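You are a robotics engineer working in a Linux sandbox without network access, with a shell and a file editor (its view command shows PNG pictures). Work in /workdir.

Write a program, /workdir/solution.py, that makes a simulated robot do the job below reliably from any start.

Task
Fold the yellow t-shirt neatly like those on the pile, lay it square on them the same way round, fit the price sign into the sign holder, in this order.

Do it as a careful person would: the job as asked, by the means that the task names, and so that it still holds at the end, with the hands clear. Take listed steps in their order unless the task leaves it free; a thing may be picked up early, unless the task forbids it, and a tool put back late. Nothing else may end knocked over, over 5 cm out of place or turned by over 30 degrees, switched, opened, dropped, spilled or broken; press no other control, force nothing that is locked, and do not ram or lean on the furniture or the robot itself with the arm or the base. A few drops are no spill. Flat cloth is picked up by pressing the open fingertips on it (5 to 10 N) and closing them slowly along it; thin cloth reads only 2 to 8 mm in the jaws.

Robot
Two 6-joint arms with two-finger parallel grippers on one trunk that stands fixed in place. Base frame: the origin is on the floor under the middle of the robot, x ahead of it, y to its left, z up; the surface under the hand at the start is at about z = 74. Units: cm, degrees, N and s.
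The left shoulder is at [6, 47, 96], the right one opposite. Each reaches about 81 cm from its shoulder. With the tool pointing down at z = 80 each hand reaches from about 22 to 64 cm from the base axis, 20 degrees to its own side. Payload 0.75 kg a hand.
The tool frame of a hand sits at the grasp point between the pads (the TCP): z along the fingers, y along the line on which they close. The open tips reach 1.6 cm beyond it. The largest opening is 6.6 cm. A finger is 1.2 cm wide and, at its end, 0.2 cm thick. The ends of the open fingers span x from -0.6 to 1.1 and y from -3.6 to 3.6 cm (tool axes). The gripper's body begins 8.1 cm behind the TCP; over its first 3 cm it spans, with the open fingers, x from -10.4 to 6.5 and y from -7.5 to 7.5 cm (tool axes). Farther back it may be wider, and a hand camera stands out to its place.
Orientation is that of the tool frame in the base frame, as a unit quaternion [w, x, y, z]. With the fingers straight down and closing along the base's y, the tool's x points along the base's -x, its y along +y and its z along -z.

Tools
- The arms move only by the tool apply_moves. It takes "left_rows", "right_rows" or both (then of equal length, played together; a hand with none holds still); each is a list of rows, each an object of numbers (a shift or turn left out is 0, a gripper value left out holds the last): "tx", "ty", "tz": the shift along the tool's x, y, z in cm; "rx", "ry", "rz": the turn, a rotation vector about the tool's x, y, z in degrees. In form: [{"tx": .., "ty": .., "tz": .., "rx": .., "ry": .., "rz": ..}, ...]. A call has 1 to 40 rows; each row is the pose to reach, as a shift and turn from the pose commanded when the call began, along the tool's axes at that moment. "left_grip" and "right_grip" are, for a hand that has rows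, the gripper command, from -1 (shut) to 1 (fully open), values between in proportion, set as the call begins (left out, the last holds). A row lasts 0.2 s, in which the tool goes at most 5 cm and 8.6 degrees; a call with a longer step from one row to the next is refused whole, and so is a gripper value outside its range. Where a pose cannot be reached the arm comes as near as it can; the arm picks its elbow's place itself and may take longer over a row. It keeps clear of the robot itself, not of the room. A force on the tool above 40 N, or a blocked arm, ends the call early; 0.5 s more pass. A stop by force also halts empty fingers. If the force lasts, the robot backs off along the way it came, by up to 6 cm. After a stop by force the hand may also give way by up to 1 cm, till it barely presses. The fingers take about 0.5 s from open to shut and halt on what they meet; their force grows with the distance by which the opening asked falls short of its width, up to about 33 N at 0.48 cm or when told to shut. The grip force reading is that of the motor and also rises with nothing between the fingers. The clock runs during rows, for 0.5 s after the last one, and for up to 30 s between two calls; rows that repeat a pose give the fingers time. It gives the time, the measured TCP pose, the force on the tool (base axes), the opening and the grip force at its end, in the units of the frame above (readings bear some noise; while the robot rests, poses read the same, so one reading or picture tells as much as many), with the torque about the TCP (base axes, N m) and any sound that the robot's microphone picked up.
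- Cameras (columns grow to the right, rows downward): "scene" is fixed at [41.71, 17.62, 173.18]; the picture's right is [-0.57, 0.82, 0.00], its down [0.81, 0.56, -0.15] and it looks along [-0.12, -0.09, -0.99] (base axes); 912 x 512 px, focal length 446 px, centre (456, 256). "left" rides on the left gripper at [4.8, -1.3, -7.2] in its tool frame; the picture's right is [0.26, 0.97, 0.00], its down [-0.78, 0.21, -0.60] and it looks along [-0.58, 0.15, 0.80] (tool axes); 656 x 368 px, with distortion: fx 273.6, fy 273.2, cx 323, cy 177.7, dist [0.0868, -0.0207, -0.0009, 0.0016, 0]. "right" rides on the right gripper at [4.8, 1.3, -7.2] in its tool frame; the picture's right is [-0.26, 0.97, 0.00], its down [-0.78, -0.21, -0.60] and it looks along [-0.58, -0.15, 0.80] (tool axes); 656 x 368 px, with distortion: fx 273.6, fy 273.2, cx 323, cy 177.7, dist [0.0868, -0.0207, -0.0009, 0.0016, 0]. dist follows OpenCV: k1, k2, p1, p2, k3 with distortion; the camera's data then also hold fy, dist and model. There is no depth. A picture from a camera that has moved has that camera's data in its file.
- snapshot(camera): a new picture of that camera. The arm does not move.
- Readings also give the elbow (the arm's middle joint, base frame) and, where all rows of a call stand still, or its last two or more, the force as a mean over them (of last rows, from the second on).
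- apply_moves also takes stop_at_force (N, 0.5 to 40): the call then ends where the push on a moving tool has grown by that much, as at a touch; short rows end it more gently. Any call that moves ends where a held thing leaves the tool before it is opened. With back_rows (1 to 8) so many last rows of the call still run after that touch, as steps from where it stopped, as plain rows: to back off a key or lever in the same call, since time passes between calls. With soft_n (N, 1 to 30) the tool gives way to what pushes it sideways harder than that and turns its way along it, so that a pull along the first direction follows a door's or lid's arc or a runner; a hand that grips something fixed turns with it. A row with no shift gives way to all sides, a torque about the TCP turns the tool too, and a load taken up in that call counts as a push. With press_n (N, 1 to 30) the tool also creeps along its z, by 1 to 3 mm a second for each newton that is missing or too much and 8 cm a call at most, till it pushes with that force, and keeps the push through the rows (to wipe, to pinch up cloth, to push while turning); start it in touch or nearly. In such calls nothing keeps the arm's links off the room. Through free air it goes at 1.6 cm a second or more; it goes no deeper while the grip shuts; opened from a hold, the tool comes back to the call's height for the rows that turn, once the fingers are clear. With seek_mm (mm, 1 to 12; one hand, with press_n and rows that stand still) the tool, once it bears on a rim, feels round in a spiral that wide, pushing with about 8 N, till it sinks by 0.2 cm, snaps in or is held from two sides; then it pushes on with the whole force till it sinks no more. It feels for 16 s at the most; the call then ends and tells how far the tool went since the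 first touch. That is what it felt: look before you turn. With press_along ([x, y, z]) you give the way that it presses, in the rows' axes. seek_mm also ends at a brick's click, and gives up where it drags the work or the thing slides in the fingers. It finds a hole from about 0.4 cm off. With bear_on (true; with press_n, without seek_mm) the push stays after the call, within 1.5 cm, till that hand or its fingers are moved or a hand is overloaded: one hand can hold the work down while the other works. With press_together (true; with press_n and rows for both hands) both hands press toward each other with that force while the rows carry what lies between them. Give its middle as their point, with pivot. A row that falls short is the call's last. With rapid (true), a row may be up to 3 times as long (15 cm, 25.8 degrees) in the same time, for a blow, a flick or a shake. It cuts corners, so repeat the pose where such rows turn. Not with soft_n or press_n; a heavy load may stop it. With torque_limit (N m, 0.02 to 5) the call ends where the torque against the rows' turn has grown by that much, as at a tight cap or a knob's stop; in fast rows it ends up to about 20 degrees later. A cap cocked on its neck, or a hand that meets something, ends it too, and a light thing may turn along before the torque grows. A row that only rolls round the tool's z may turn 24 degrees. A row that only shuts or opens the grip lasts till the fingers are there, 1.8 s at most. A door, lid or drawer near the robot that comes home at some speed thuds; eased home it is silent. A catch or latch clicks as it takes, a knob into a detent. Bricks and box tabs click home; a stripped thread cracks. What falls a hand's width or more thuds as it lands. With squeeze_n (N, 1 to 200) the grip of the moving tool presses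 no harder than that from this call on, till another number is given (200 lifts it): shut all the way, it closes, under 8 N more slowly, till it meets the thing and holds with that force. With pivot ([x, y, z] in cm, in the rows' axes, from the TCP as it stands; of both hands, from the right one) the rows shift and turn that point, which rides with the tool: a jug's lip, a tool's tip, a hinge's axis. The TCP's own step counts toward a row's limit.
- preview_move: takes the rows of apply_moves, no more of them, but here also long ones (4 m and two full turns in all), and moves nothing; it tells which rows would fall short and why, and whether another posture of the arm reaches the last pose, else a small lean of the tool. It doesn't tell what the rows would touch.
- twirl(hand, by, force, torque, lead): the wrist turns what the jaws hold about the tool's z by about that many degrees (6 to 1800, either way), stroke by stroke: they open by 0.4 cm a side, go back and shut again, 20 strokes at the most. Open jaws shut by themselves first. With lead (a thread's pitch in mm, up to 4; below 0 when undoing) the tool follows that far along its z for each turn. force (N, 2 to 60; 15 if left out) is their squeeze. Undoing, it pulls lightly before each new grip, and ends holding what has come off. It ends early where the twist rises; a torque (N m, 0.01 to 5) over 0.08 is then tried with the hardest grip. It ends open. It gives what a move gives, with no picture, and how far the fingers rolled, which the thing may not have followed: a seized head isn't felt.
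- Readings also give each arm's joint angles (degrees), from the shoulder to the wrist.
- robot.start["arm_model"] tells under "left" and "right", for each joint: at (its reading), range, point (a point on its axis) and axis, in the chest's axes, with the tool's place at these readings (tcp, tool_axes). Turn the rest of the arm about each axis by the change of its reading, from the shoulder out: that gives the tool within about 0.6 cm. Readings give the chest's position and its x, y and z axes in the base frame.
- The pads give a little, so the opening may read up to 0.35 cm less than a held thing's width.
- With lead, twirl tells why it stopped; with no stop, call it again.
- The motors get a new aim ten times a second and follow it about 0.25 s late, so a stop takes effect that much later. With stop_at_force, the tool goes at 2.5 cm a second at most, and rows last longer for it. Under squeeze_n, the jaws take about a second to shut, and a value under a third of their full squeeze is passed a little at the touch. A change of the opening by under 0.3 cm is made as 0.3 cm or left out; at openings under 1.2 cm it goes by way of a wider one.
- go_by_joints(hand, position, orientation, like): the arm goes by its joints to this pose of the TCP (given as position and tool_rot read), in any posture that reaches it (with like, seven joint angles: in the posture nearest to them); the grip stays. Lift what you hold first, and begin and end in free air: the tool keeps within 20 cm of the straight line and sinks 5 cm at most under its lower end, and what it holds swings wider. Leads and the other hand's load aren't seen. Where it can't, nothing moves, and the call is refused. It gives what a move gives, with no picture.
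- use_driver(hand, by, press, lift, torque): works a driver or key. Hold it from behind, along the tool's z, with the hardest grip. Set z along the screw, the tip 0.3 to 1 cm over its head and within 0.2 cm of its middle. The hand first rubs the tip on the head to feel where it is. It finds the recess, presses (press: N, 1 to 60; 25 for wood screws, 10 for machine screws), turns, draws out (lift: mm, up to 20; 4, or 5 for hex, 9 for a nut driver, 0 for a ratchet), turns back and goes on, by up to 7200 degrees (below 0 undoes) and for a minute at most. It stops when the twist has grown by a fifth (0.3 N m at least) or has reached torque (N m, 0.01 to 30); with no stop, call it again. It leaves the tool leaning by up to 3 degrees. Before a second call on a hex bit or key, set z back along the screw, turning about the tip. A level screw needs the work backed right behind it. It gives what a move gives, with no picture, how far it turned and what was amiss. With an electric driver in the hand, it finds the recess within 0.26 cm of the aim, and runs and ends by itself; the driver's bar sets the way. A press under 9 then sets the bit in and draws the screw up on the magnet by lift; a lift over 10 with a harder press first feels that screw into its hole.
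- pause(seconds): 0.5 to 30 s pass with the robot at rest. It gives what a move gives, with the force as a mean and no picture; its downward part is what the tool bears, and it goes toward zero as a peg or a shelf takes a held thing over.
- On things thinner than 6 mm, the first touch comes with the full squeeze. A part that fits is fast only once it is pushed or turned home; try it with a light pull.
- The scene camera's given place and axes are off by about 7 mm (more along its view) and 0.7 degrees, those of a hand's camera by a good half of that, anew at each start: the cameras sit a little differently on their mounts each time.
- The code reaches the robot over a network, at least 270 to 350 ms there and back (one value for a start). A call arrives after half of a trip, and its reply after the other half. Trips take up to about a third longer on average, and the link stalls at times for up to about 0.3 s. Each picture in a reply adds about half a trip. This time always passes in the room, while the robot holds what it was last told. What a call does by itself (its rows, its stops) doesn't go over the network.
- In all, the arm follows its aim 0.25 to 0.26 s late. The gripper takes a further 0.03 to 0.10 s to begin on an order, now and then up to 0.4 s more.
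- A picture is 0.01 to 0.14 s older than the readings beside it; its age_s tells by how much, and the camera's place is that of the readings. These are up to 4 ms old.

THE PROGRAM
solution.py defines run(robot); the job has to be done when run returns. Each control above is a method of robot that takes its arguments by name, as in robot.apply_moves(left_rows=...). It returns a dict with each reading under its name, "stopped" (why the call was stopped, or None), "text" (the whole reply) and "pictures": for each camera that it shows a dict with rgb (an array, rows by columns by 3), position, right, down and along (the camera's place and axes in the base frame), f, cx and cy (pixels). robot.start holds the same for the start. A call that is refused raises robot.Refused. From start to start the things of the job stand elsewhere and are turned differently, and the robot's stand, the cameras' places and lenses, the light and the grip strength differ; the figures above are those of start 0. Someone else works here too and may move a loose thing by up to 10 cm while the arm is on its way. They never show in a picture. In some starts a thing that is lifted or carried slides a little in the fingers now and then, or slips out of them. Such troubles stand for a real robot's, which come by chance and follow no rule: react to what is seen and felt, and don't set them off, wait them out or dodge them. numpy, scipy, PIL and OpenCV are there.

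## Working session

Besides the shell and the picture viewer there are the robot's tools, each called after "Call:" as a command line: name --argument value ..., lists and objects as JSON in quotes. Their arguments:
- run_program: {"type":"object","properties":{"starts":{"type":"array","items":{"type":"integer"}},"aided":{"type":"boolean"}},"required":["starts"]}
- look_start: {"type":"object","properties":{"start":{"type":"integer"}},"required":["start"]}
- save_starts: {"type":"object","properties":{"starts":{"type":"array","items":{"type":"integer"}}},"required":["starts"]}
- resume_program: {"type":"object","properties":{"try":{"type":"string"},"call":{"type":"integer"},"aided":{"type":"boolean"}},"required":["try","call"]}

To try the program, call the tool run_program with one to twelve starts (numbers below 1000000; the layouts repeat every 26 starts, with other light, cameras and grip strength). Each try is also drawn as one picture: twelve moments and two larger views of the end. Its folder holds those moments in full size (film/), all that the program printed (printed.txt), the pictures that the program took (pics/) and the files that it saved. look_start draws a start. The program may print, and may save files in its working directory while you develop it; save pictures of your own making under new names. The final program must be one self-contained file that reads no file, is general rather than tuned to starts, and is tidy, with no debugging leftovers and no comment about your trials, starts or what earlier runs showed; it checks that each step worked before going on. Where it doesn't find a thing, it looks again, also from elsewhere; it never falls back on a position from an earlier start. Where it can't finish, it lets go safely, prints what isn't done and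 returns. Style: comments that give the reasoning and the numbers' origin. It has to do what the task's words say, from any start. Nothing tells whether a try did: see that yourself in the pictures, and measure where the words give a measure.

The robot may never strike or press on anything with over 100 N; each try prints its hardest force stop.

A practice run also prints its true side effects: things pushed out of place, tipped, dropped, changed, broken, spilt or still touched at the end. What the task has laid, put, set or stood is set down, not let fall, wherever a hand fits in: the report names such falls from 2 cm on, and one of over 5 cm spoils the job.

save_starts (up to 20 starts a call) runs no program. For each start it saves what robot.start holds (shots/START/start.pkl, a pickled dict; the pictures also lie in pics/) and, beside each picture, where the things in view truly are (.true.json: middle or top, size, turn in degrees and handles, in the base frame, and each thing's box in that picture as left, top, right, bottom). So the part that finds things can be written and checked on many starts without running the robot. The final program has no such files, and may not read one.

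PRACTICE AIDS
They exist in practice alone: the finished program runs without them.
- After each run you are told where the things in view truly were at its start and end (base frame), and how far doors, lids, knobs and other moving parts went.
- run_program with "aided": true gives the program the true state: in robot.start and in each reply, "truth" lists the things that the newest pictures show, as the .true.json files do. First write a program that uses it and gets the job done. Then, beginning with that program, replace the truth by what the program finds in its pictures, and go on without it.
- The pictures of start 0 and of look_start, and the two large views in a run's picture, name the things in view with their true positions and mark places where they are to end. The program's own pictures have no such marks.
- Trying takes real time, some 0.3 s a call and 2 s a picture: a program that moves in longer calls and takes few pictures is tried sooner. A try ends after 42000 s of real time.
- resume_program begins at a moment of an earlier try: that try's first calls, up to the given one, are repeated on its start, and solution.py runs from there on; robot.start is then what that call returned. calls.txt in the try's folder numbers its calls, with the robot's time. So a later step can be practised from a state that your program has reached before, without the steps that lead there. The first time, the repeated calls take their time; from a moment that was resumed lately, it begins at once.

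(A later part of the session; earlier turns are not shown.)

```bash
cd /workdir && cat src/p3.py
```

```text
# ---------------------------------------------------------------- pictures

class Camera:
    """The camera of a picture, shifted and turned from where the picture says it is."""

    def __init__(self, picture, shift=np.zeros(3), turn=Rot.identity()):
        self.position = np.array(picture["position"], float) + shift
        self.axes = turn.apply([picture["right"], picture["down"], picture["along"]])
        self.focal = vec(picture["f"], picture.get("fy", picture["f"]))
        self.centre = vec(picture["cx"], picture["cy"])
        self.dist = picture.get("dist")

    def project(self, points):
        own = (points - self.position) @ self.axes.T
        xy = own[..., :2] / np.maximum(own[..., 2:], 1e-3)
        if self.dist is not None:
            k1, k2, p1, p2, k3 = self.dist
            x, y = xy[..., 0], xy[..., 1]
            r2 = np.minimum(x * x + y * y, 3.0)       # the model folds back beyond the picture
            radial = 1 + k1 * r2 + k2 * r2 ** 2 + k3 * r2 ** 3
            xy = np.stack([x * radial + 2 * p1 * x * y + p2 * (r2 + 2 * x * x),
                           y * radial + p1 * (r2 + 2 * y * y) + 2 * p2 * x * y], -1)
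        return xy * self.focal + self.centre


class View(Camera):
    """A picture, sorted into the colours of the job."""

    def __init__(self, picture, shift=np.zeros(3), turn=Rot.identity()):
        super().__init__(picture, shift, turn)
        # Colour ratios are taken relative to the green table's, which cancels the camera's
        # colour cast and most of the shadows.
        rgb = cv2.GaussianBlur(picture["rgb"].astype(np.float32), (0, 0), 0.7)
        r, g, b = np.moveaxis(np.log(rgb + 4), -1, 0)
        ratios = np.stack([r - g, b - g, g], -1)
        greenish = (r - g < -0.1) & (b - g < -0.05) & (rgb[..., 1] > 50)
        table_colour = np.median(ratios[greenish], axis=0) if greenish.mean() > 0.02 else vec(-0.19, -0.25, 4.8)
        red, blue, light = np.moveaxis(ratios - table_colour, -1, 0).astype(np.float32)
        # Clusters as (red, blue): table (0, 0), cloth (0.4, -0.4), holder (0.7, -0.05), sign and
        # robot (0.3, 0.2), the print's mountain (0.1, 0.6) and sun (1.05, -0.15).
        neutral = ramp(blue + 0.5 * red, 0.08, 0.26) * ramp(red, 0.60, 0.45) * ramp(blue - red, 0.45, 0.30)
        self.maps = {
            "table": ramp(red, 0.26, 0.10) * ramp(red, -0.26, -0.16) * ramp(blue, 0.20, 0.10),
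            "cloth": ramp(red, 0.12, 0.30) * ramp(blue + 1.3 * np.maximum(red - 0.42, 0), -0.05, -0.25),
            "holder": ramp(red, 0.25, 0.55) * ramp(blue, -0.32, -0.20) * ramp(light, -0.05, -0.25),
            "grey": neutral * ramp(light, 0.25, 0.05),
            "sign": ramp(red, 0.06, 0.24) * ramp(red, 0.60, 0.45) * ramp(blue, -0.15, -0.02) * ramp(light, -0.1, -0.4),
            "mountain": ramp(blue, 0.35, 0.50) * ramp(light, -1.0, -0.8),
            "sun": ramp(red, 0.75, 0.90) * ramp(light, -0.65, -0.50),
            "light": light,
        }

    def sample(self, colour, points):
        """How much the picture shows of a colour at these points; NaN where they are out of view."""
        uv = self.project(points)
        return ndimage.map_coordinates(self.maps[colour], [uv[..., 1], uv[..., 0]], order=1, cval=np.nan)

    def sees(self, points):
        return ~np.isnan(self.sample("table", points))


class Chart:
    """A grid over the ground that the arms can reach, to see pictures as from straight above."""
    STEP = 0.25
    POINTS = np.stack(np.meshgrid(np.arange(15, 95, STEP), np.arange(-50, 75, STEP), 0.0, indexing="ij"), -1)[:, :, 0]

    @classmethod
    def of(cls, view, colour, z):
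        return view.sample(colour, cls.POINTS + UP * z)

    @classmethod
    def cells(cls, points):
        cells = np.round((points - cls.POINTS[0, 0])[..., :2] / cls.STEP).astype(np.int32)
        return np.clip(cells, 0, np.array(cls.POINTS.shape[:2], np.int32) - 1)

    @classmethod
    def read(cls, chart, points):
        return chart[tuple(np.moveaxis(cls.cells(points), -1, 0))]

    @classmethod
    def blobs(cls, mask, least):
        """The connected parts of at least that area (cm2), each as its points, largest first."""
        labels, count = ndimage.label(mask)
        sizes = np.bincount(labels.ravel(), minlength=count + 1) * cls.STEP ** 2
        return [cls.POINTS[labels == k] for k in np.argsort(-sizes) if k and sizes[k] >= least]


class Outline:
    """The edge of an upright prism, to be matched against the edge of a colour in a picture.

    corners run counter-clockwise in the thing's own frame. A side that faces the camera ends in
    the picture at the thing's foot, any other at its top.
    """

    def __init__(self, colour, corners, foot, top, closed=True, spacing=0.5):
        corners = np.array(corners, float)
        points, normals = [], []
        for a, b in list(zip(corners, np.roll(corners, -1, 0)))[:None if closed else -1]:
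            count = max(1, round(np.linalg.norm(b - a) / spacing))
            points += [[*(a + (b - a) * (i + 0.5) / count), 0] for i in range(count)]
            normals += [unit(vec(b[1] - a[1], a[0] - b[0], 0))] * count
        self.colour, self.foot, self.top = colour, foot, top
        self.corners, self.points, self.normals = np.pad(corners, ((0, 0), (0, 1))), np.array(points), np.array(normals)

    def edge(self, view, place):
        """Points along the edge as the camera sees it, and the outward directions there."""
        points = place.to_base(self.points)
        normals = place.to_base(self.normals) - place.origin
        points[:, 2] = np.where(np.sum((view.position - points) * normals, -1) > 0, self.foot, self.top)
        return points, normals

    def contrast(self, view, place, band):
        """Per edge point, the colour's share just inside minus just outside; NaN if unseen."""
        points, normals = self.edge(view, place)
        steps = np.array([-1, -0.6, -0.2, 0.2, 0.6, 1])[:, None, None] * band
        shares = view.sample(self.colour, points + normals * steps)
        return shares[:3].mean(0) - shares[3:].mean(0)

    def match(self, view, place, band):
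        """The share of the edge that is in view, and its mean contrast there."""
        contrast = self.contrast(view, place, band)
        seen = ~np.isnan(contrast)
        return seen.mean(), contrast[seen].mean() if seen.any() else 0.0


class Block(Outline):
    """The outline of a small box, whose upright edges are a large part of what is seen."""

    def edge(self, view, place):
        rays = np.vstack([place.to_base(self.corners + UP * z) for z in (self.foot, self.top)]) - view.position
        level = view.position + rays * (self.top - view.position[2]) / rays[:, 2:]
        hull = level[cv2.convexHull(level[:, :2].astype(np.float32), returnPoints=False).ravel()]
        sides = np.roll(hull, -1, 0) - hull
        lengths = np.linalg.norm(sides, axis=1)
        along = (np.arange(len(self.points)) + 0.5) / len(self.points) * lengths.sum()
        side = np.searchsorted(np.cumsum(lengths), along)
        ahead = sides[side] / lengths[side, None]
        return hull[side] + ahead * (along - (np.cumsum(lengths) - lengths)[side])[:, None], np.cross(ahead, UP)


def descend(cost, start, steps):
    start = np.array(start, float)
    simplex = np.vstack([start, start + np.diag(steps)])
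    return minimize(cost, start, method="Nelder-Mead",
                    options={"initial_simplex": simplex, "xatol": 0.01, "fatol": 0.01})


def fit(view, outlines, guesses, bands):
    """The place, near one of the guesses, where the outlines match best; bands narrow in turn."""
    def cost(x, band):
        return -sum(np.nansum(outline.contrast(view, Place(x, x[2]), band)) for outline in outlines)

    size = np.linalg.norm(outlines[0].points, axis=1).mean()
    found = sorted(([*guess.origin[:2], guess.heading] for guess in guesses), key=lambda x: cost(x, bands[0]))[:4]
    for band in bands:
        fits = [descend(lambda x: cost(x, band), x, [band, band, np.degrees(band / size)]) for x in found]
        found = [min(fits, key=lambda result: result.fun).x]
    return Place(found[0], found[0][2])


def box(long, wide):
    return [(-long / 2, -wide / 2), (long / 2, -wide / 2), (long / 2, wide / 2), (-long / 2, wide / 2)]


def mirrored(right_half):
    return right_half + [(ahead, -left) for ahead, left in right_half[::-1]]


def print_outlines(neck, z):
    """The sun and the blue mountain on the chest, for a shirt with its neck points that far ahead."""
    sun = [(neck - 12 + 1.5 * np.cos(a), -2.35 + 1.5 * np.sin(a)) for a in np.arange(12) * np.pi / 6]
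    mountain = [(neck - 17.2, 0.3), (neck - 15.3, -0.6), (neck - 13, 1.0), (neck - 13, 2.4), (neck - 17.2, 5.2)]
    return [Outline("sun", sun, z, z), Outline("mountain", mountain, z, z)]


# A folded shirt from above, about the middle of its box, collar ahead.
FOLDED = mirrored([(-11, -4), (-10.3, -8.4), (0, -8.9), (8.8, -9), (9.6, -6.9), (11, -5.1), (9.9, -2)])
PILE_LOOK = [Outline("cloth", FOLDED, TABLE + 1, PILE_TOP - 0.3), *print_outlines(11, PILE_TOP)]
PACKET_LOOK = print_outlines(11, STACK_TOP)
# The spread shirt's lower half, about the middle of its hem.
FLAT_LOOK = [Outline("cloth", [(20, 15.5), (0, 15.5), (0, -15.5), (20, -15.5)], TABLE, TABLE + 0.4, closed=False)]
# The print of the doubled shirt on the pile, about the middle of its fold.
DOUBLED_LOOK = print_outlines(NECK, PILE_TOP + 1)
HOLDER_LOOK = [Block("holder", box(HOLDER_LONG, HOLDER_WIDE), TABLE + 0.5, HOLDER_TOP, spacing=0.25)]
# The lower half of the standing sign mirrors the table's green.
SIGN_LOOK = [Block("sign", box(SIGN_WIDE, SIGN_THICK), TABLE + SIGN_HIGH / 2, TABLE + SIGN_HIGH, spacing=0.2)]
SEATED_SIGN_LOOK = [Block("sign", box(SIGN_WIDE, SIGN_THICK), SLOT_FLOOR + SIGN_HIGH - 1, SLOT_FLOOR + SIGN_HIGH, spacing=0.2)]
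FALLEN_SIGN_LOOK = [Block("sign", box(SIGN_WIDE, SIGN_HIGH), TABLE + SIGN_THICK / 2, TABLE + SIGN_THICK, spacing=0.3)]


def fingertip_offset(view, empty, tip, along):
    """Where a picture shows the shut fingers' tip, less where it is read; None if it is hidden.

    The fingers are the grey wedge that the picture without hands doesn't show.
    """
    ray = tip - view.position
    place = Place(tip, heading_of(along - ray * along[2] / ray[2]))
    steps = np.arange(-6, 6, 0.1)
    own = np.stack(np.meshgrid(steps, steps, tip[2], indexing="ij"), -1)[:, :, 0]
    points = place.to_base(own)
    labels, count = ndimage.label(ndimage.binary_opening(view.sample("grey", points) - empty.sample("grey", points) > 0.4))
    if not count:
        return None
    wedge = own[labels == np.bincount(labels.ravel())[1:].argmax() + 1]
    back = wedge[:, 0].max() - wedge[:, 0]
    end = wedge[back < 0.25].mean(0)
    # The wedge widens by 0.9 cm for each cm; the gripper's body, if it hides the tip, is blunt.
    widths = [np.ptp(wedge[back < depth, 1]) for depth in (0.55, 1.55)]
    if widths[0] > 1.3 or not 0.8 < widths[1] < 3 or not view.sees(place(end[0] + 1, end[1], tip[2])[None])[0]:
        return None
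    return place(end[0] + 0.3, end[1]) - place.origin


def fit_errors(picture, sightings):
    """The errors of the scene camera (shift, turn) and of both arms, from sightings of fingertips.

    A sighting is (hand, pose as read, the tip's pixel). An arm's waist and forearm are read
    wrongly by angles that cancel at the tip when the tool points down, 64 cm from the waist's
    axis and 20 cm from the forearm's; with a straight wrist the tip is up to 3 cm off.
    """
    def misfit(x):
        camera = Camera(picture, x[:3], Rot.from_rotvec(x[3:6], degrees=True))
        errors = dict(zip(HANDS, x[6:].reshape(2, 4)))
        terms = [x[:6] / vec(0.6, 0.6, 1.0, 0.6, 0.6, 0.6)]
        for waist, roll, dx, dy in errors.values():
            terms.append([waist / 1.3, (roll + 3.2 * waist) / 0.6, dx / 0.3, dy / 0.3])
        for hand, read, pixel in sightings:
            point, turn = true_pose(hand, read, errors[hand])
            tip = point + TIP * turn.apply(UP)
            off = (camera.project(tip) - pixel) / camera.focal * (camera.position - tip)[2] / 0.15
            terms.append(off / (1 + off @ off / 9) ** 0.25)       # a stray sighting counts less
        return np.concatenate(terms)

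    x = least_squares(misfit, np.zeros(14)).x
    return (x[:3], Rot.from_rotvec(x[3:6], degrees=True)), dict(zip(HANDS, x[6:].reshape(2, 4)))


# ---------------------------------------------------------------- finding things

def table_top(view, z=TABLE):
    """The part of the chart at height z that has the table behind it."""
    green = Chart.blobs(Chart.of(view, "table", z) > 0.5, 30)
    mask = np.zeros(Chart.POINTS.shape[:2], np.uint8)
    if green:
        cells = Chart.cells(np.vstack([part for part in green if len(part) > len(green[0]) / 8]))
        cv2.fillConvexPoly(mask, cv2.convexHull(cells[:, ::-1].copy()), 1)
    return mask > 0


def best_small_thing(view, looks, blobs, band):
    """Fit each look to each blob. Gives the place that stands out best, or None."""
    found = []
    for blob in blobs:
        for look in looks:
            place = fit(view, look, [Place(blob.mean(0), heading) for heading in range(0, 180, 15)], (2 * band, band))
            seen, contrast = look[0].match(view, place, 2 * band)
            points, normals = look[0].edge(view, place)
            on_table = np.nanmean(view.sample("table", points + normals)) if seen else 0
            if seen > 0.7 and contrast > 0.48 and on_table > 0.4:
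                found.append((contrast + 0.3 * on_table, len(found), place))
    return max(found)[2] if found else None


def find_holder(view):
    brown = ndimage.binary_opening(Chart.of(view, "holder", HOLDER_TOP) > 0.5) & table_top(view, HOLDER_TOP)
    brown &= distance("right", Chart.POINTS) < 85
    blobs = [blob for blob in Chart.blobs(brown, 8) if len(blob) * Chart.STEP ** 2 < 70]
    found = best_small_thing(view, [HOLDER_LOOK], blobs, 0.4)
    return found and Place(found.origin, nearest_turn(found.heading, 90))


def fit_closely(view, near, *looks):
    """A small thing near that place in a hand camera's picture: its place and the look that fits
    it best, or twice None. Its size there tells how far behind its given place the camera is."""
    found = []
    for look in looks:
        turns = range(-30, 46, 15) if look is FALLEN_SIGN_LOOK else [0]
        guesses = [Place(near(ahead, left), near.heading + turn)
                   for ahead, left, turn in combinations(range(-2, 3), np.arange(-2, 2.1, 0.5), turns)]
        for back in np.arange(-1, 3.1, 0.5):
            moved = copy.copy(view)
            moved.position = view.position - back * view.axes[2]
            place = fit(moved, look, guesses, (0.6, 0.3, 0.15))
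            seen, contrast = look[0].match(moved, place, 0.3)
            if seen > 0.5 and contrast > 0.28:
                found.append((contrast, len(found), place, look))
    log('CLOSE', [(round(float(f[0]), 2), f[1], f[2], looks.index(f[3])) for f in sorted(found)[-1:]])  #DEV
    return max(found)[2:] if found else (None, None)


def top_edge(view, lying):
    """The fallen sign's place, headed to its top edge: its pale text lies nearer to that."""
    own = combinations(*[np.arange(-2.1, 2.11, 0.05)] * 2, [TABLE + SIGN_THICK])
    light = np.nan_to_num(view.sample("light", lying.to_base(own)), nan=-9)
    text = own[light > (np.median(light) + np.percentile(light, 98)) / 2].mean(0)
    log('TEXT', lying, text)  #DEV
    return Place(lying.origin, lying.heading + nearest_turn(0, heading_of(text), 90))


def find_sign(view, holder):
    """The place of the sign, standing or fallen; None if it isn't seen."""
    dark = (Chart.of(view, "sign", TABLE + 4) > 0.5) & ndimage.binary_erosion(table_top(view, TABLE + 4), iterations=2)
    dark &= (holder.outside(Chart.POINTS, HOLDER_LONG, HOLDER_WIDE) > 0) & (distance("right", Chart.POINTS) < 85)
    blobs = [blob for blob in Chart.blobs(ndimage.binary_opening(dark), 2.5) if len(blob) * Chart.STEP ** 2 < 45]
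    found = best_small_thing(view, [SIGN_LOOK, FALLEN_SIGN_LOOK], blobs, 0.35)
    return found and Place(found.origin, nearest_turn(found.heading, holder.heading))


def find_pile(view, near=None):
    """The pile's place, collar ahead: anywhere, or within 12 cm of where it was."""
    cloth = ndimage.binary_fill_holes(Chart.of(view, "cloth", PILE_TOP) > 0.5)
    spots = Chart.POINTS[::8, ::8][ndimage.binary_dilation(cloth, iterations=16)[::8, ::8]]
    headings = range(-180, 180, 12) if near is None else near.heading + np.arange(-36, 37, 12)
    suns = [blob.mean(0) for blob in Chart.blobs(Chart.of(view, "sun", PILE_TOP) > 0.5, 2) if len(blob) < 300]
    guesses = [Place(sun + way(heading) + 2.35 * way(heading + 90), heading) for sun in suns for heading in headings]
    guesses += [Place(spot, heading) for spot in spots for heading in headings if abs(wrap(heading)) < 50]
    guesses = [guess for guess in guesses if near is None or np.linalg.norm(guess.origin - near.origin) < 12]
    if not guesses:
        return None
    place = fit(view, PILE_LOOK, guesses, (2, 1, 0.5))
    seen, contrast = PILE_LOOK[0].match(view, place, 1)
    log('   FIND PILE', place, seen, contrast)  #DEV
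    return place if seen > 0.3 and contrast > 0.4 else None


class Likeness:
    """How the pile with the shirt on it looked at a known place, to find it again after a push."""
    POINTS = combinations(np.arange(-15, 15.1, 0.5), np.arange(-13, 13.1, 0.5), [STACK_TOP - 0.5])

    def __init__(self, view, place):
        self.colours = self.read(view, place)

    def read(self, view, place):
        return np.array([view.sample(colour, place.to_base(self.POINTS)) for colour in ("cloth", "sun", "mountain")])

    def misfit(self, view, x):
        errors = np.sum((self.read(view, Place(x, x[2])) - self.colours) ** 2 * vec(1, 3, 3)[:, None], 0)
        return 1.0 if np.isnan(errors).mean() > 0.65 else np.nanmean(errors)

    def find(self, view, near):
        guesses = ([*guess.origin[:2], guess.heading] for guess in around(near, 12, 18))
        best = min((descend(lambda x: self.misfit(view, x), x, (1, 1, 4))
                    for x in sorted(guesses, key=lambda x: self.misfit(view, x))[:4]), key=lambda result: result.fun)
        log('   LIKENESS', best.x, best.fun)  #DEV
        return Place(best.x, best.x[2]) if best.fun < 0.12 else None


def around(place, spread, turn):
    """Places within that many cm and degrees of a place."""
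    steps = np.arange(-spread, spread + 0.1, 2)
    return [Place(place(ahead, left), place.heading + angle)
            for ahead in steps for left in steps for angle in np.arange(-turn, turn + 0.1, 6)]


def loose_cloth(view, pile):
    """The points of the table that the loose shirt covers in the picture, or None."""
    cloth = ndimage.binary_opening(ndimage.binary_fill_holes(Chart.of(view, "cloth", TABLE) > 0.5), iterations=2)
    hidden = np.zeros(cloth.shape, np.uint8)
    corners = np.pad(box(PILE_LONG + 2, PILE_WIDE + 2), ((0, 0), (0, 1)))
    rays = np.vstack([pile.to_base(corners + UP * z) for z in (TABLE, PILE_TOP)]) - view.position
    shadow = view.position + rays * (TABLE - view.position[2]) / rays[:, 2:]
    cv2.fillConvexPoly(hidden, cv2.convexHull(Chart.cells(shadow)[:, ::-1].copy()), 1)
    blobs = Chart.blobs(cloth & (hidden == 0) & table_top(view), 25)
    return blobs[0] if blobs else None


def sleeve_ends(cloth, skew=0.0):
    """The right and the left sleeve's end: the two points of the cloth that lie farthest apart.

    With a skew, the right one is the outermost in a direction turned by that angle.
    """
    hull = cloth[cv2.convexHull(cloth[:, :2].astype(np.float32), returnPoints=False).ravel()]
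    gaps = np.linalg.norm(hull[:, None] - hull, axis=-1)
    right, left = sorted(hull[list(np.unravel_index(gaps.argmax(), gaps.shape))], key=lambda end: end[1])
    return hull[(hull @ way(heading_of(right - left) + skew)).argmax()], left


def whole_in_view(view, cloth):
    return all(view.sees(cloth + way(heading) * 1.5 + UP * TABLE).all() for heading in (0, 90, 180, 270))


def blob_near(view, colour, z, point, radius):
    """The largest patch of a colour whose middle is near a point, or None."""
    blobs = Chart.blobs(Chart.of(view, colour, z) > 0.5, 2)
    return next((blob for blob in blobs if np.linalg.norm(blob.mean(0) - at(point, 0)) < radius), None)


def find_flat(view, guess):
    """The middle of the line for the cross fold, if the shirt lies spread out about there."""
    hem = fit(view, FLAT_LOOK, around(Place(guess(-HALF), guess.heading), 8, 18), (2, 1, 0.5))
    seen, contrast = FLAT_LOOK[0].match(view, hem, 1)
    mountain = blob_near(view, "mountain", TABLE + 1, hem(27, 2.5), 7)
    covered = 1 - np.mean(view.sample("table", hem.to_base(combinations((8, 16, 24, 27), range(-10, 11, 5), [TABLE]))) > 0.5)
    log('FLAT', guess, hem, seen, contrast, covered, None if mountain is None else np.percentile(hem.to_own(mountain)[:, :2], [5, 50], axis=0).ravel())  #DEV
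    if seen < 0.5 or contrast < 0.4 or covered < 0.9:
        return None
    if mountain is None:
        # The shoulders, which were not held up, may lie flopped over the print. A shirt that is
        # rolled up hides it too, but is short and lies askew.
        line = Place(hem(HALF), hem.heading)
        return line if guess.to_own(line.origin)[0] < 5.5 and guess.gap(line)[1] < 14 else None
    # The mountain's foot is 25.5 cm from the hem, unless the hem is tucked under.
    tucked = 25.5 - np.percentile(hem.to_own(mountain)[:, 0], 5)
    return Place(hem(HALF - tucked * (tucked > 1.5)), hem.heading)


def find_doubled(view, guess):
    """The middle of the fold, if the shirt lies doubled about there."""
    chest = fit(view, DOUBLED_LOOK, around(guess, 4, 12), (2, 1, 0.5))
    fold = Place(chest(NECK - 14) - guess.ahead * (NECK - 14), guess.heading)
    seen, contrast = DOUBLED_LOOK[1].match(view, chest, 1)
    log('DOUBLED', guess, fold, guess.to_own(fold.origin)[:2], chest.heading - fold.heading, seen, contrast)  #DEV
    return fold if seen > 0.5 and contrast > 0.3 and guess.gap(fold)[0] < 4 else None


def packet_is_neat(view, pile):
    """Whether the print is on top as on the pile, and no cloth juts out beyond the pile's box."""
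    chest = fit(view, PACKET_LOOK, around(pile, 4, 12), (2, 1, 0.5))
    seen, contrast = PACKET_LOOK[1].match(view, chest, 1)
    cloth = blob_near(view, "cloth", PILE_TOP + 1, pile.origin, 10)
    if cloth is None or seen < 0.5 or contrast < 0.25:
        return False
    juts = np.percentile(pile.outside(cloth, PILE_LONG, PILE_WIDE), 99.7)
    log('PACKET', pile.to_own(chest.origin)[:2], chest.heading - pile.heading, contrast, juts)  #DEV
    return pile.near(chest, 2.5, 15) and juts < 2.5
```

```bash
cd /workdir && cat src/p4.py src/p6.py
```

```text
# ---------------------------------------------------------------- planning

RUN_UP = 2.8                    # a push starts this far from the pile, clear of the shirt's edge


def offsets(heading, aheads, lefts):
    """Offsets in a thing's frame as an array that can be added to many origins at once."""
    points = [way(heading) * ahead + way(heading + 90) * left for ahead in aheads for left in lefts]
    return np.reshape(points, (len(points), -1, 3))


def rotated(points, headings):
    return way(headings) * points[..., :1] + way(headings + 90) * points[..., 1:2]


def follow(pile, contacts, shifts, inertia):
    """The pile's origins and headings at five stages, as a point of it is moved by each shift.

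    Moved off its middle it swings round; inertia (cm2) tells how little, as measured.
    """
    headings, stages = np.full(len(shifts), pile.heading), []
    for share in np.linspace(0.2, 1, 5):
        levers = rotated(contacts, headings)
        headings = headings + np.degrees(np.cross(levers, shifts / 5)[:, 2] / (inertia + np.sum(levers ** 2, 1)))
        stages.append((pile.to_base(contacts) + shifts * share - rotated(contacts, headings), headings))
    return stages


class Stroke(NamedTuple):
    """A straight move of one hand that takes the pile along, to that place."""
    hand: str
    start: np.ndarray
    shift: np.ndarray
    heading: float
    pile: Place


class Room:
    """The table and what stands on it: tells where the shirt can be laid and pinched."""
    GRID = np.stack(np.meshgrid(np.arange(20.0, 72), np.arange(-25.0, 52), 0.0, indexing="ij"), -1).reshape(-1, 3)

    def __init__(self, view, holder, sign, pile):
        self.holder, self.sign, self.pile = holder, sign, pile
        table = table_top(view)
        self.edge = Chart.POINTS[table][:, 0].min()
        self.unseen = ~view.sees(Chart.POINTS + UP * TABLE)
        self.off_table = ~table & ~self.unseen
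        cloth = ndimage.binary_dilation(ndimage.binary_fill_holes(Chart.of(view, "cloth", TABLE) > 0.5), iterations=8)
        clutter = table & ~cloth & (Chart.of(view, "table", TABLE) < 0.3) & (self.to_pile(Chart.POINTS) > 2)
        clutter &= (self.to_holder(Chart.POINTS) > 3) & (self.to_sign(Chart.POINTS) > 4)
        clutter = ndimage.binary_opening(clutter, iterations=5)
        self.gaps = ndimage.distance_transform_edt(~clutter) * Chart.STEP if clutter.any() else np.full(table.shape, 99.0)

    def with_things(self, **places):
        room = copy.copy(self)
        vars(room).update(places)
        return room

    def to_pile(self, points):
        return self.pile.outside(points, PILE_LONG, PILE_WIDE)

    def to_holder(self, points):
        return self.holder.outside(points, HOLDER_LONG, HOLDER_WIDE)

    def to_sign(self, points):
        return np.linalg.norm((points - self.sign.origin)[..., :2], axis=-1) - SIGN_WIDE / 2

    def to_clutter(self, points):
        return Chart.read(self.gaps, points)

    def height(self, points, margin=0.0):
        """The top of whatever is at these points, or within the margin of them."""
        return np.select([self.to_clutter(points) <= margin, self.to_sign(points) < margin,
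                          self.to_pile(points) < margin, self.to_holder(points) < margin],
                         [TABLE + 10, TABLE + SIGN_HIGH, PILE_TOP, HOLDER_TOP], TABLE)

    def pinch_room(self, hand, points):
        """The room to spare (cm) for a pinch at these points; below 0 there is none."""
        surface = np.where(self.to_pile(points) < 0, PILE_TOP, TABLE)
        out = distance(hand, points)
        back = (SHOULDER[hand] - points) * vec(1, 1, 0) / out[..., None]
        best = -9.0
        for tilt in (0, 20, 30, 40, 47):
            sin, cos = np.sin(np.radians(tilt)), np.cos(np.radians(tilt))
            z = surface + TIP * cos + 0.5 * sin
            spare = reach(z, tilt) + TIP * sin - out - 1.3
            for behind in (8.1, 11.1):            # the gripper's body, 6.5 cm deep, must clear things
                under = points + back * ((behind + TIP) * sin + 6.5 * cos)
                spare = np.where(z + behind * cos - 6.5 * sin < self.height(under, 2.5) + 1, -9, spare)
            best = np.maximum(best, spare)
        return np.minimum.reduce([best, np.abs(self.to_pile(points)) - 3.5, self.to_holder(points) - 4.5,
                                  self.to_sign(points) - 8, self.to_clutter(points) - 6,
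                                  points[..., 0] - self.edge - 3, out - 24])

    def heap_place(self):
        """Where the heap's right sleeve should be pinched, with the heap to the left of it."""
        body = self.GRID + offsets(0, (-7, 7), (7, 14, 21))
        spare = np.minimum.reduce([self.pinch_room("right", self.GRID), self.pinch_room("left", self.GRID + way(80) * 21),
                                   self.to_pile(self.GRID) - 3.5, self.to_pile(body).min(0),
                                   self.to_holder(body).min(0), body[..., 0].min(0) - self.edge])
        cost = np.linalg.norm(self.GRID - vec(self.edge + 12, 14, 0), axis=1) - 5 * np.minimum(spare, 3)
        return self.GRID[(cost + 30 * Chart.read(self.unseen, body).mean(0)).argmin()]

    def flat_place(self):
        """The cost of the best place for the spread shirt, and that place: the middle of its hem."""
        right_room = np.minimum(self.pinch_room("right", self.GRID), self.to_pile(self.GRID) - 3.5)
        seams, right_room, options = self.GRID[right_room > -2], right_room[right_room > -2], []
        for heading in range(-75, 21, 5):
            u, v = way(heading), way(heading + 90)
            hem = seams + v * SEAM - u * HALF
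            hands = hem + u * SPREAD_FROM[0] + v * SPREAD_FROM[1]
            body = hem + offsets(heading, (0, 7, 14, 22), (-16, -8, 0, 8, 16))
            overhang = self.edge - body[..., 0].min(0)
            spare = np.minimum.reduce([
                right_room, self.pinch_room("left", seams + 2 * SEAM * v), self.to_pile(body).min(0) - 1,
                self.to_holder(body).min(0) - 1, 8 - overhang, hem[:, 0] - self.edge - 3, body[..., 0].min(0) - 22,
                self.to_clutter(hem + offsets(heading, (0, 16, 32), (-20, 0, 20))).min(0) - 2,
                self.to_sign(hands + offsets(heading, (22, 31), (-SLEEVE, -10, 0))).min(0) - 7,
                reach(108) - 1 - distance("right", hands - 3 * u - SLEEVE * v),
                reach(82) - distance("left", hands + 30 * u + SLEEVE * v)])
            cost = (-3 * np.minimum(spare, 2.5) - 10 * np.minimum(spare, 0) + 0.5 * np.maximum(overhang, 0)
                    + 6 * Chart.read(self.unseen, body).mean(0) + abs(heading) / 30)
            options.append((cost.min(), heading, Place(hem[cost.argmin()], heading)))
        return min(options)[::2]

    def doubled_cost(self):
        """How near the doubled shirt comes to other things as it is laid on the pile."""
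        swept = Place(self.pile(*DOUBLED), self.pile.heading).to_base(combinations((-2, 8, 16, 24), range(-24, 25, 4), [0]))
        return 3 * max(3 - self.to_sign(swept).min(), 0) + max(1 - self.to_clutter(swept).min(), 0)

    @staticmethod
    def lay_cost(origins, headings):
        """How ill the hands would reach a pile at these places, to lay the shirt on it."""
        def spare(hand, ahead, left, longest):
            return longest - distance(hand, origins + rotated(vec(DOUBLED[0] + ahead, left), headings))

        spares = [spare("left", TRAIL, DOUBLED[1] + SEAM, reach(101)), spare("right", TRAIL, DOUBLED[1] - SEAM, reach(104))]
        for hand, along in (("right", FAR_PINCH), ("left", NEAR_PINCH)):
            spares += [spare(hand, along, -6.5, reach(83, 55)), spare(hand, along, 9.6, reach(94)), spare(hand, along, -6, reach(115))]
        # An arm that comes along the crease is in the other hand's way.
        crossing = bearing("right", origins + rotated(vec(6, -CREASE), headings)) - headings
        least = np.minimum.reduce(spares)
        return np.maximum(1.5 - least, 0) + 6 * np.maximum(-least, 0) + np.maximum(22 - crossing, 0) ** 2 / 20

    def keeps_clear(self, stages):
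        """Whether the pile passes these stages without meeting anything or leaving the table."""
        def gaps(origins, headings):
            rim = origins + np.vstack([offsets(headings, np.linspace(-11.4, 11.4, 9), (-9.4, 9.4)),
                                       offsets(headings, (-11.4, 11.4), np.linspace(-7, 7, 7))])
            return np.minimum.reduce([self.to_holder(rim), self.to_sign(rim) - 2, self.to_clutter(rim) - 1]).min(0)

        least = min(0.6, gaps(self.pile.origin, self.pile.heading)[0])
        origins, headings = stages[-1]
        on_table = ~Chart.read(self.off_table, origins + offsets(headings, (-8, 8), (-6, 6))).any(0)
        return on_table & np.all([gaps(*stage) >= least for stage in stages], 0)

    def push_home(self, home):
        """The push on a side of the pile that brings it nearest to its home, or None.

        The fingers slide along a side with little friction, so pushes are square to it and short.
        """
        normals, asides, lengths = combinations((0, -90, 90), np.arange(-7, 7.1, 1), range(2, 8)).T
        inward, levers = self.pile.heading + normals, way(normals + 90) * asides[:, None]
        starts = self.pile.to_base(levers - way(normals) * vec(PILE_LONG, PILE_WIDE, 0) / 2)
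        shifts = way(inward) * lengths[:, None]
        stages = follow(self.pile, levers, shifts, 75)
        origins, headings = stages[-1]
        misses = np.hypot(np.linalg.norm(origins - home.origin, axis=1), wrap(headings - home.heading) / 6)
        free, options = self.keeps_clear(stages), []
        for hand in HANDS:
            # The gripper's body clears the packet if it points at the side to within 35 degrees.
            tool = inward + np.clip(wrap(bearing(hand, starts) - inward), -35, 35)
            behind = starts - RUN_UP * way(inward) - way(tool) * vec(0, 2, 5, 9)[:, None, None]
            good = free & (distance(hand, starts + shifts - 15 * way(tool)) < 57.5) & (np.abs(wrap(tool - bearing(hand, starts))) < 45)
            good &= (self.to_holder(behind[:2]).min(0) > 1.8) & (self.to_sign(behind).min(0) > 5) & (self.to_clutter(behind).min(0) > 6)
            cost = np.where(good, misses + np.abs(asides) / 10, np.inf)
            k = cost.argmin()
            options.append((cost[k], Stroke(hand, starts[k], shifts[k], tool[k], Place(origins[k], headings[k]))))
        cost, stroke = min(options, key=lambda option: option[0])
        return stroke if cost < np.hypot(*home.gap(self.pile) / vec(1, 6)) - 0.3 else None

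    def return_cost(self, home):
        """Grows with the number of pushes that take the pile home from here."""
        room = self
        for count in range(5):
            if home.near(room.pile, *MAY_STAY):
                return 1.2 * count
            stroke = room.push_home(home)
            if stroke is None:
                break
            room = room.with_things(pile=stroke.pile)
        return 8 if home.near(room.pile, 4.2, 25) else 30

    def cost(self, home):
        """How hard the job is with the pile where it stands."""
        return self.lay_cost(self.pile.origin, self.pile.heading) + self.flat_place()[0] + self.doubled_cost() + self.return_cost(home)

    def plan(self, home, drags=2):
        """The cost of the best plan with up to so many drags of the pile, and its first drag or None."""
        table = combinations(range(-6, 7, 3), (-5, -2.5, 0, 2.5, 5), [0], np.arange(-18, 5, 1.5), np.arange(-21, 19, 1.5), [0])
        contacts, shifts = table[:, :3], table[:, 3:]
        stages, starts = follow(self.pile, contacts, shifts, 144), self.pile.to_base(contacts)
        origins, headings = stages[-1]
        outs = np.array([np.maximum(distance(hand, starts), distance(hand, starts + shifts)) for hand in HANDS])
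        away = np.maximum(np.linalg.norm(origins - home.origin, axis=1) / MAY_STAY[0], np.abs(wrap(headings - home.heading)) / MAY_STAY[1])
        effort = (2 + 0.2 * np.linalg.norm(shifts, axis=1) + 0.15 * np.linalg.norm(contacts, axis=1) + 1.5 * (away > 0.85)
                  + 2 * np.maximum(outs.min(0) - 72, 0) + 99 * (outs.min(0) > reach(PILE_TOP + TIP, 47) + 0.3) + 99 * ~self.keeps_clear(stages))
        costs, strokes = effort + self.lay_cost(origins, headings), []
        for _ in range(6):
            k = costs.argmin()
            hand = HANDS[outs[:, k].argmin()]
            strokes.append((effort[k], Stroke(hand, starts[k], shifts[k], bearing(hand, starts[k]), Place(origins[k], headings[k]))))
            costs[np.linalg.norm(origins - origins[k], axis=1) < 3] = np.inf
        plans = [(self.cost(home), None)] + [(cost + self.with_things(pile=stroke.pile).cost(home), stroke) for cost, stroke in strokes]
        if drags > 1 and min(plan[0] for plan in plans) > 12:
            plans += [(cost + self.with_things(pile=stroke.pile).plan(home, 1)[0], stroke) for cost, stroke in strokes]
        return min(plans, key=lambda plan: plan[0])

    def ease(self, pose):
        """The room to spare (cm; 10 degrees count as 1) for the right hand in a pose near the table."""
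        point, turn = pose
        spare, bend = posture("right", point, turn)
        body = point + turn.apply(combinations((-10.4, -2, 6.5), (-7.5, 0, 7.5), [-8.1]))
        tops = np.where(self.to_pile(body) < 1, STACK_TOP, self.with_things(sign=self.pile).height(body, 1))
        twist = wrap(heading_of(turn.apply([0, 1, 0])) - 90 - bearing("right", point))
        return min(spare - 0.5, (bend - 20) / 10, (114 - bend) / 10, (160 - abs(twist)) / 10,
                   distance("right", point - HAND * turn.apply(UP)) - 22, (body[:, 2] - tops).min() - 0.5)

    def sign_aside(self):
        """A place for the sign that is out of the way: at the table's edge, to the holder's right."""
        return Place(vec(self.edge + 4.5, self.holder.origin[1] - 12, 0), self.holder.heading)

    # ------------------------------------------------------------ the sign

    def sign_grip(self, place):
        """The tool's turn for a sign at that place: in its plane, tipped just enough for the holder."""
        holder = self.room.holder
        tilt = next((tilt for tilt in range(0, 45, 5) if posture("right", holder(0, 0, 85), aim(holder.heading, tilt))[0] > 1), 45)
        return aim(place.heading, tilt)

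    def close_view(self, place):
        """The right hand's view of a place, from where its open fingers frame it."""
        turn = self.sign_grip(place)
        point, turn = leaned("right", at(place.origin, 84.5) + 2 * unit(at(turn.apply([1, 0, 0]), 0)), turn, 0.5)
        if np.linalg.norm(self.arms.pose("right")[0] - point) > 25:
            self.arms.go("right", leaned("right", at(point, 95), turn))
        self.arms.go("right", leaned("right", point + UP * 3, turn), jaws=6.6)
        self.arms.settle("right", (point, turn), tries=2, step=2, hold=1)
        return self.hand_view("right")

    def straddle(self, place, top):
        """Bring the open fingers down on both sides of an upright sign, 2.2 cm below its top.
        False if they meet something on the way."""
        arms, turn = self.arms, self.sign_grip(place)
        arms.settle("right", (place(0, 0, top + 4), turn), step=2, jaws=5)
        for z in (top + 1.5, top - 0.6, top - 0.6):
            miss = place(0, 0, z) - arms.pose("right")[0]
            if not arms.go("right", (arms.aimed["right"][0] + 0.9 * miss, turn), step=1, hold=1, stop_at_force=18):
                return False
        return np.linalg.norm(place(0, 0, top - 0.6) - arms.pose("right")[0]) < 1

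    def shut_on_sign(self):
        self.arms.set_jaws({"right": 0})
        self.taken_at["right"] = self.arms.pose("right")

    def holds_sign(self, width=SIGN_THICK):
        return abs(self.arms.opening("right") - width) < 0.45

    def find_sign_again(self):
        room = self.room
        room.sign = self.find("sign", lambda view: find_sign(view, room.holder), room.sign.origin, room.holder(-10), room.holder(10))
        log('SIGN', room.sign)  #DEV

    def pick_sign(self):
        """Take the sign by its top. Gives its place, and the grip: its foot and turn in the tool's frame."""
        arms, room = self.arms, self.room
        for _ in range(8):
            view = self.close_view(room.sign)
            sign, look = fit_closely(view, room.sign, SIGN_LOOK, FALLEN_SIGN_LOOK)
            if look is FALLEN_SIGN_LOOK:
                self.stand_sign_up(top_edge(view, sign))
            elif look is SIGN_LOOK:
                sign = Place(sign.origin, nearest_turn(sign.heading, room.holder.heading))
                if self.straddle(sign, TABLE + SIGN_HIGH):
                    self.shut_on_sign()
                    point, turn = arms.pose("right")
                    upright = aim(heading_of(turn.apply([0, 1, 0])) - 90)
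                    foot = sign(0, 0, TABLE) - point
                    foot -= upright.apply([0, 1, 0]) * (foot @ upright.apply([0, 1, 0]))     # the jaws centre it
                    if self.holds_sign():
                        # Just clear of the holder, so that it can't fall far.
                        arms.go("right", (arms.aimed["right"][0] + UP * 4.5, turn), step=2.5)
                    if self.holds_sign():
                        return sign, (turn.inv().apply(foot), turn.inv() * upright)
                self.release(["right"], 6.6)
            self.find_sign_again()
        raise Trouble("the sign cannot be picked up")

    def stand_sign_up(self, lying):
        """Take the fallen sign across its width, and stand it aside with the hand tipped the other
        way. Where the arm has no room for that, the sign is laid there with its top toward the arm."""
        arms, room = self.arms, self.room
        goal, options = room.sign_aside(), []
        for tilt, roll in combinations(range(-30, 51, 5), (0, 180)):
            point, turn = touching(lying(1, 0, TABLE + 0.1), lying.heading + 180, tilt)
            point = point + UP * max(TABLE + 0.1 - point[2] + TIP * np.cos(np.radians(tilt)), 0)
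            pick = (point, turn * Rot.from_euler("z", roll, degrees=True))
            foot, ease = lying(-SIGN_HIGH / 2, 0, TABLE + SIGN_THICK / 2) - point, room.ease(pick)
            for upright, yaw in combinations((0, 1), range(0, 360, 20)) if ease > 0 else ():
                change = Rot.from_euler("z", yaw, degrees=True) * Rot.from_rotvec(-90 * upright * lying.left, degrees=True)
                put = (goal(0, 0, TABLE + SIGN_THICK / 2 * (1 - upright)) - change.apply(foot), change * pick[1])
                spare, askew = min(ease, room.ease(put)), abs(wrap(lying.heading + yaw + 180 - bearing("right", goal.origin)))
                if spare > 0:
                    options.append((min(spare, 1.5) + (3 if upright else -askew / 30) - change.magnitude() / 5, len(options), pick, put))
        if not options:
            raise Trouble("the fallen sign lies out of reach")
        score, _, pick, put = max(options)
        log('STAND UP', score, pick[0], pick[1].apply(UP), put[0], put[1].apply(UP))  #DEV
        arms.touch_down({"right": pick}, {"right": 6.6})
        self.shut_on_sign()
        # If the jaws tip the sign onto its side, the same move still brings its top up.
        if self.holds_sign(SIGN_WIDE) or self.holds_sign():
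            arms.go("right", *[leaned("right", at(point, 84), turn, 0.5) for point, turn in (pick, put)], step=3)
            self.set_down(put)
            room.sign = goal
        else:
            self.release(["right"], 6.6)

    def set_down(self, pose):
        """Lower the sign till it rests on the table, with the hand in this pose, and let go."""
        arms = self.arms
        arms.settle("right", (pose[0] + UP * 0.8, pose[1]), tries=1, step=1.5)
        arms.play({"right": [arms.aimed["right"]] * 5}, **arms.pressing("right", 3))
        self.release(["right"], 6.6)

    @staticmethod
    def sign_pose(place, z, grip, lean=Rot.identity()):
        """The tool's pose that puts the held sign's foot at that place and height."""
        foot, upright = grip
        turn = lean * aim(place.heading) * upright.inv()
        return at(place.origin, z) - turn.apply(foot), turn

    def stand_sign(self, place, grip):
        """Stand the held sign on the table, and see that it stays."""
        self.arms.go("right", self.sign_pose(place, HOLDER_TOP + 2, grip), step=3)
        if self.holds_sign():
            self.set_down(self.sign_pose(place, TABLE, grip))
        self.room.sign = place
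        self.find_sign_again()

    def insert_sign(self, slot, grip):
        """Lead the sign into the slot by one corner, which finds it from half a slot's width off.
        True if it has sunk to the slot's floor."""
        arms = self.arms

        def pose(ahead, left, z, lean):
            lean = Rot.from_rotvec(-lean * (10 * slot.left + 7 * slot.ahead), degrees=True)
            return self.sign_pose(Place(slot(ahead, left), slot.heading), z, grip, lean)

        arms.settle("right", pose(0.5, -0.6, HOLDER_TOP + 1.3, 1), tries=2, step=3)
        if not self.holds_sign():
            return False
        arms.play({"right": [arms.aimed["right"]] * 8}, **arms.pressing("right", 4))
        for ahead, left, lean in ((0.5, 0.7, 1), (-0.3, 0.4, 1), (0, 0, 0)):
            point, turn = pose(ahead, left, 0, lean)
            arms.go("right", (at(point, arms.aimed["right"][0][2]), turn), step=0.2, hold=4, **arms.pressing("right", 4))
        arms.play({"right": [arms.aimed["right"]] * 5}, **arms.pressing("right", 8))
        point, turn = arms.pose("right")
        log('FOOT', point + turn.apply(grip[0]))  #DEV
        seated = self.holds_sign() and (point + turn.apply(grip[0]))[2] < (SLOT_FLOOR + HOLDER_TOP) / 2
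        # The soft arm has been bent against the slot's side, and would spring back on letting go.
        arms.play({"right": [arms.aimed["right"]] * 8}, soft_n=1)
        return seated

    def sign_is_upright(self, slot):
        """Look at the sign in its holder, and right it if it leans in the slot's play.
        False if it isn't there."""
        for _ in range(4):
            view = self.close_view(slot)
            slot, top = fit_closely(view, slot, HOLDER_LOOK)[0] or slot, fit_closely(view, slot, SEATED_SIGN_LOOK)[0]
            log('SEATED', top and slot.to_own(top.origin))  #DEV
            if top is None:
                return False
            if abs(slot.to_own(top.origin)[1]) < 0.48:
                return True
            if self.straddle(slot, SLOT_FLOOR + SIGN_HIGH):
                self.arms.set_jaws({"right": SIGN_THICK + 0.2})
            self.release(["right"], 6.6)
        raise Trouble("the sign leans in its holder")

    def fit_sign(self):
        arms, room = self.arms, self.room
        self.find_sign_again()
        # After a miss the aim is varied by what the look at the holder may be off.
        for ahead, left in ((0, 0), (0, 0), (0.5, 0.3), (-0.5, -0.3), (0.5, -0.4), (-0.5, 0.4)):
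            slot = fit_closely(self.close_view(room.holder), room.holder, HOLDER_LOOK)[0] or room.holder
            sign, grip = self.pick_sign()
            if self.insert_sign(Place(slot(ahead, left), slot.heading), grip):
                self.release(["right"], 6.6)
                if self.sign_is_upright(slot):
                    return
                self.find_sign_again()
            else:
                arms.lift(["right"], 4, step=2)
                self.stand_sign(sign, grip)
        raise Trouble("the sign does not go into the slot")

    # ------------------------------------------------------------ the whole

    def attempt(self, what, step):
        """Carry out a step and clear the hands. If it fails, say what is not done, and why."""
        try:
            step()
        except (Trouble, self.robot.Refused) as trouble:
            print(f"Not done: {what}; {trouble}.")
            log('TROUBLE', trouble)  #DEV
            return False
        finally:
            self.let_go()
        return True


def run(robot):
    job = Job(robot)
    if job.attempt("any part of the job", job.survey):
        # The pile goes back to its place, and the sign into its holder, even if the fold fails.
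        done = [job.attempt("folding the t-shirt onto the pile", job.fold_shirt),
                job.attempt("putting the pile back in its place", job.return_pile),
                job.attempt("fitting the price sign", job.fit_sign)]
        if all(done):
            print("Done: the t-shirt lies folded on the pile, and the price sign is in its holder.")
```

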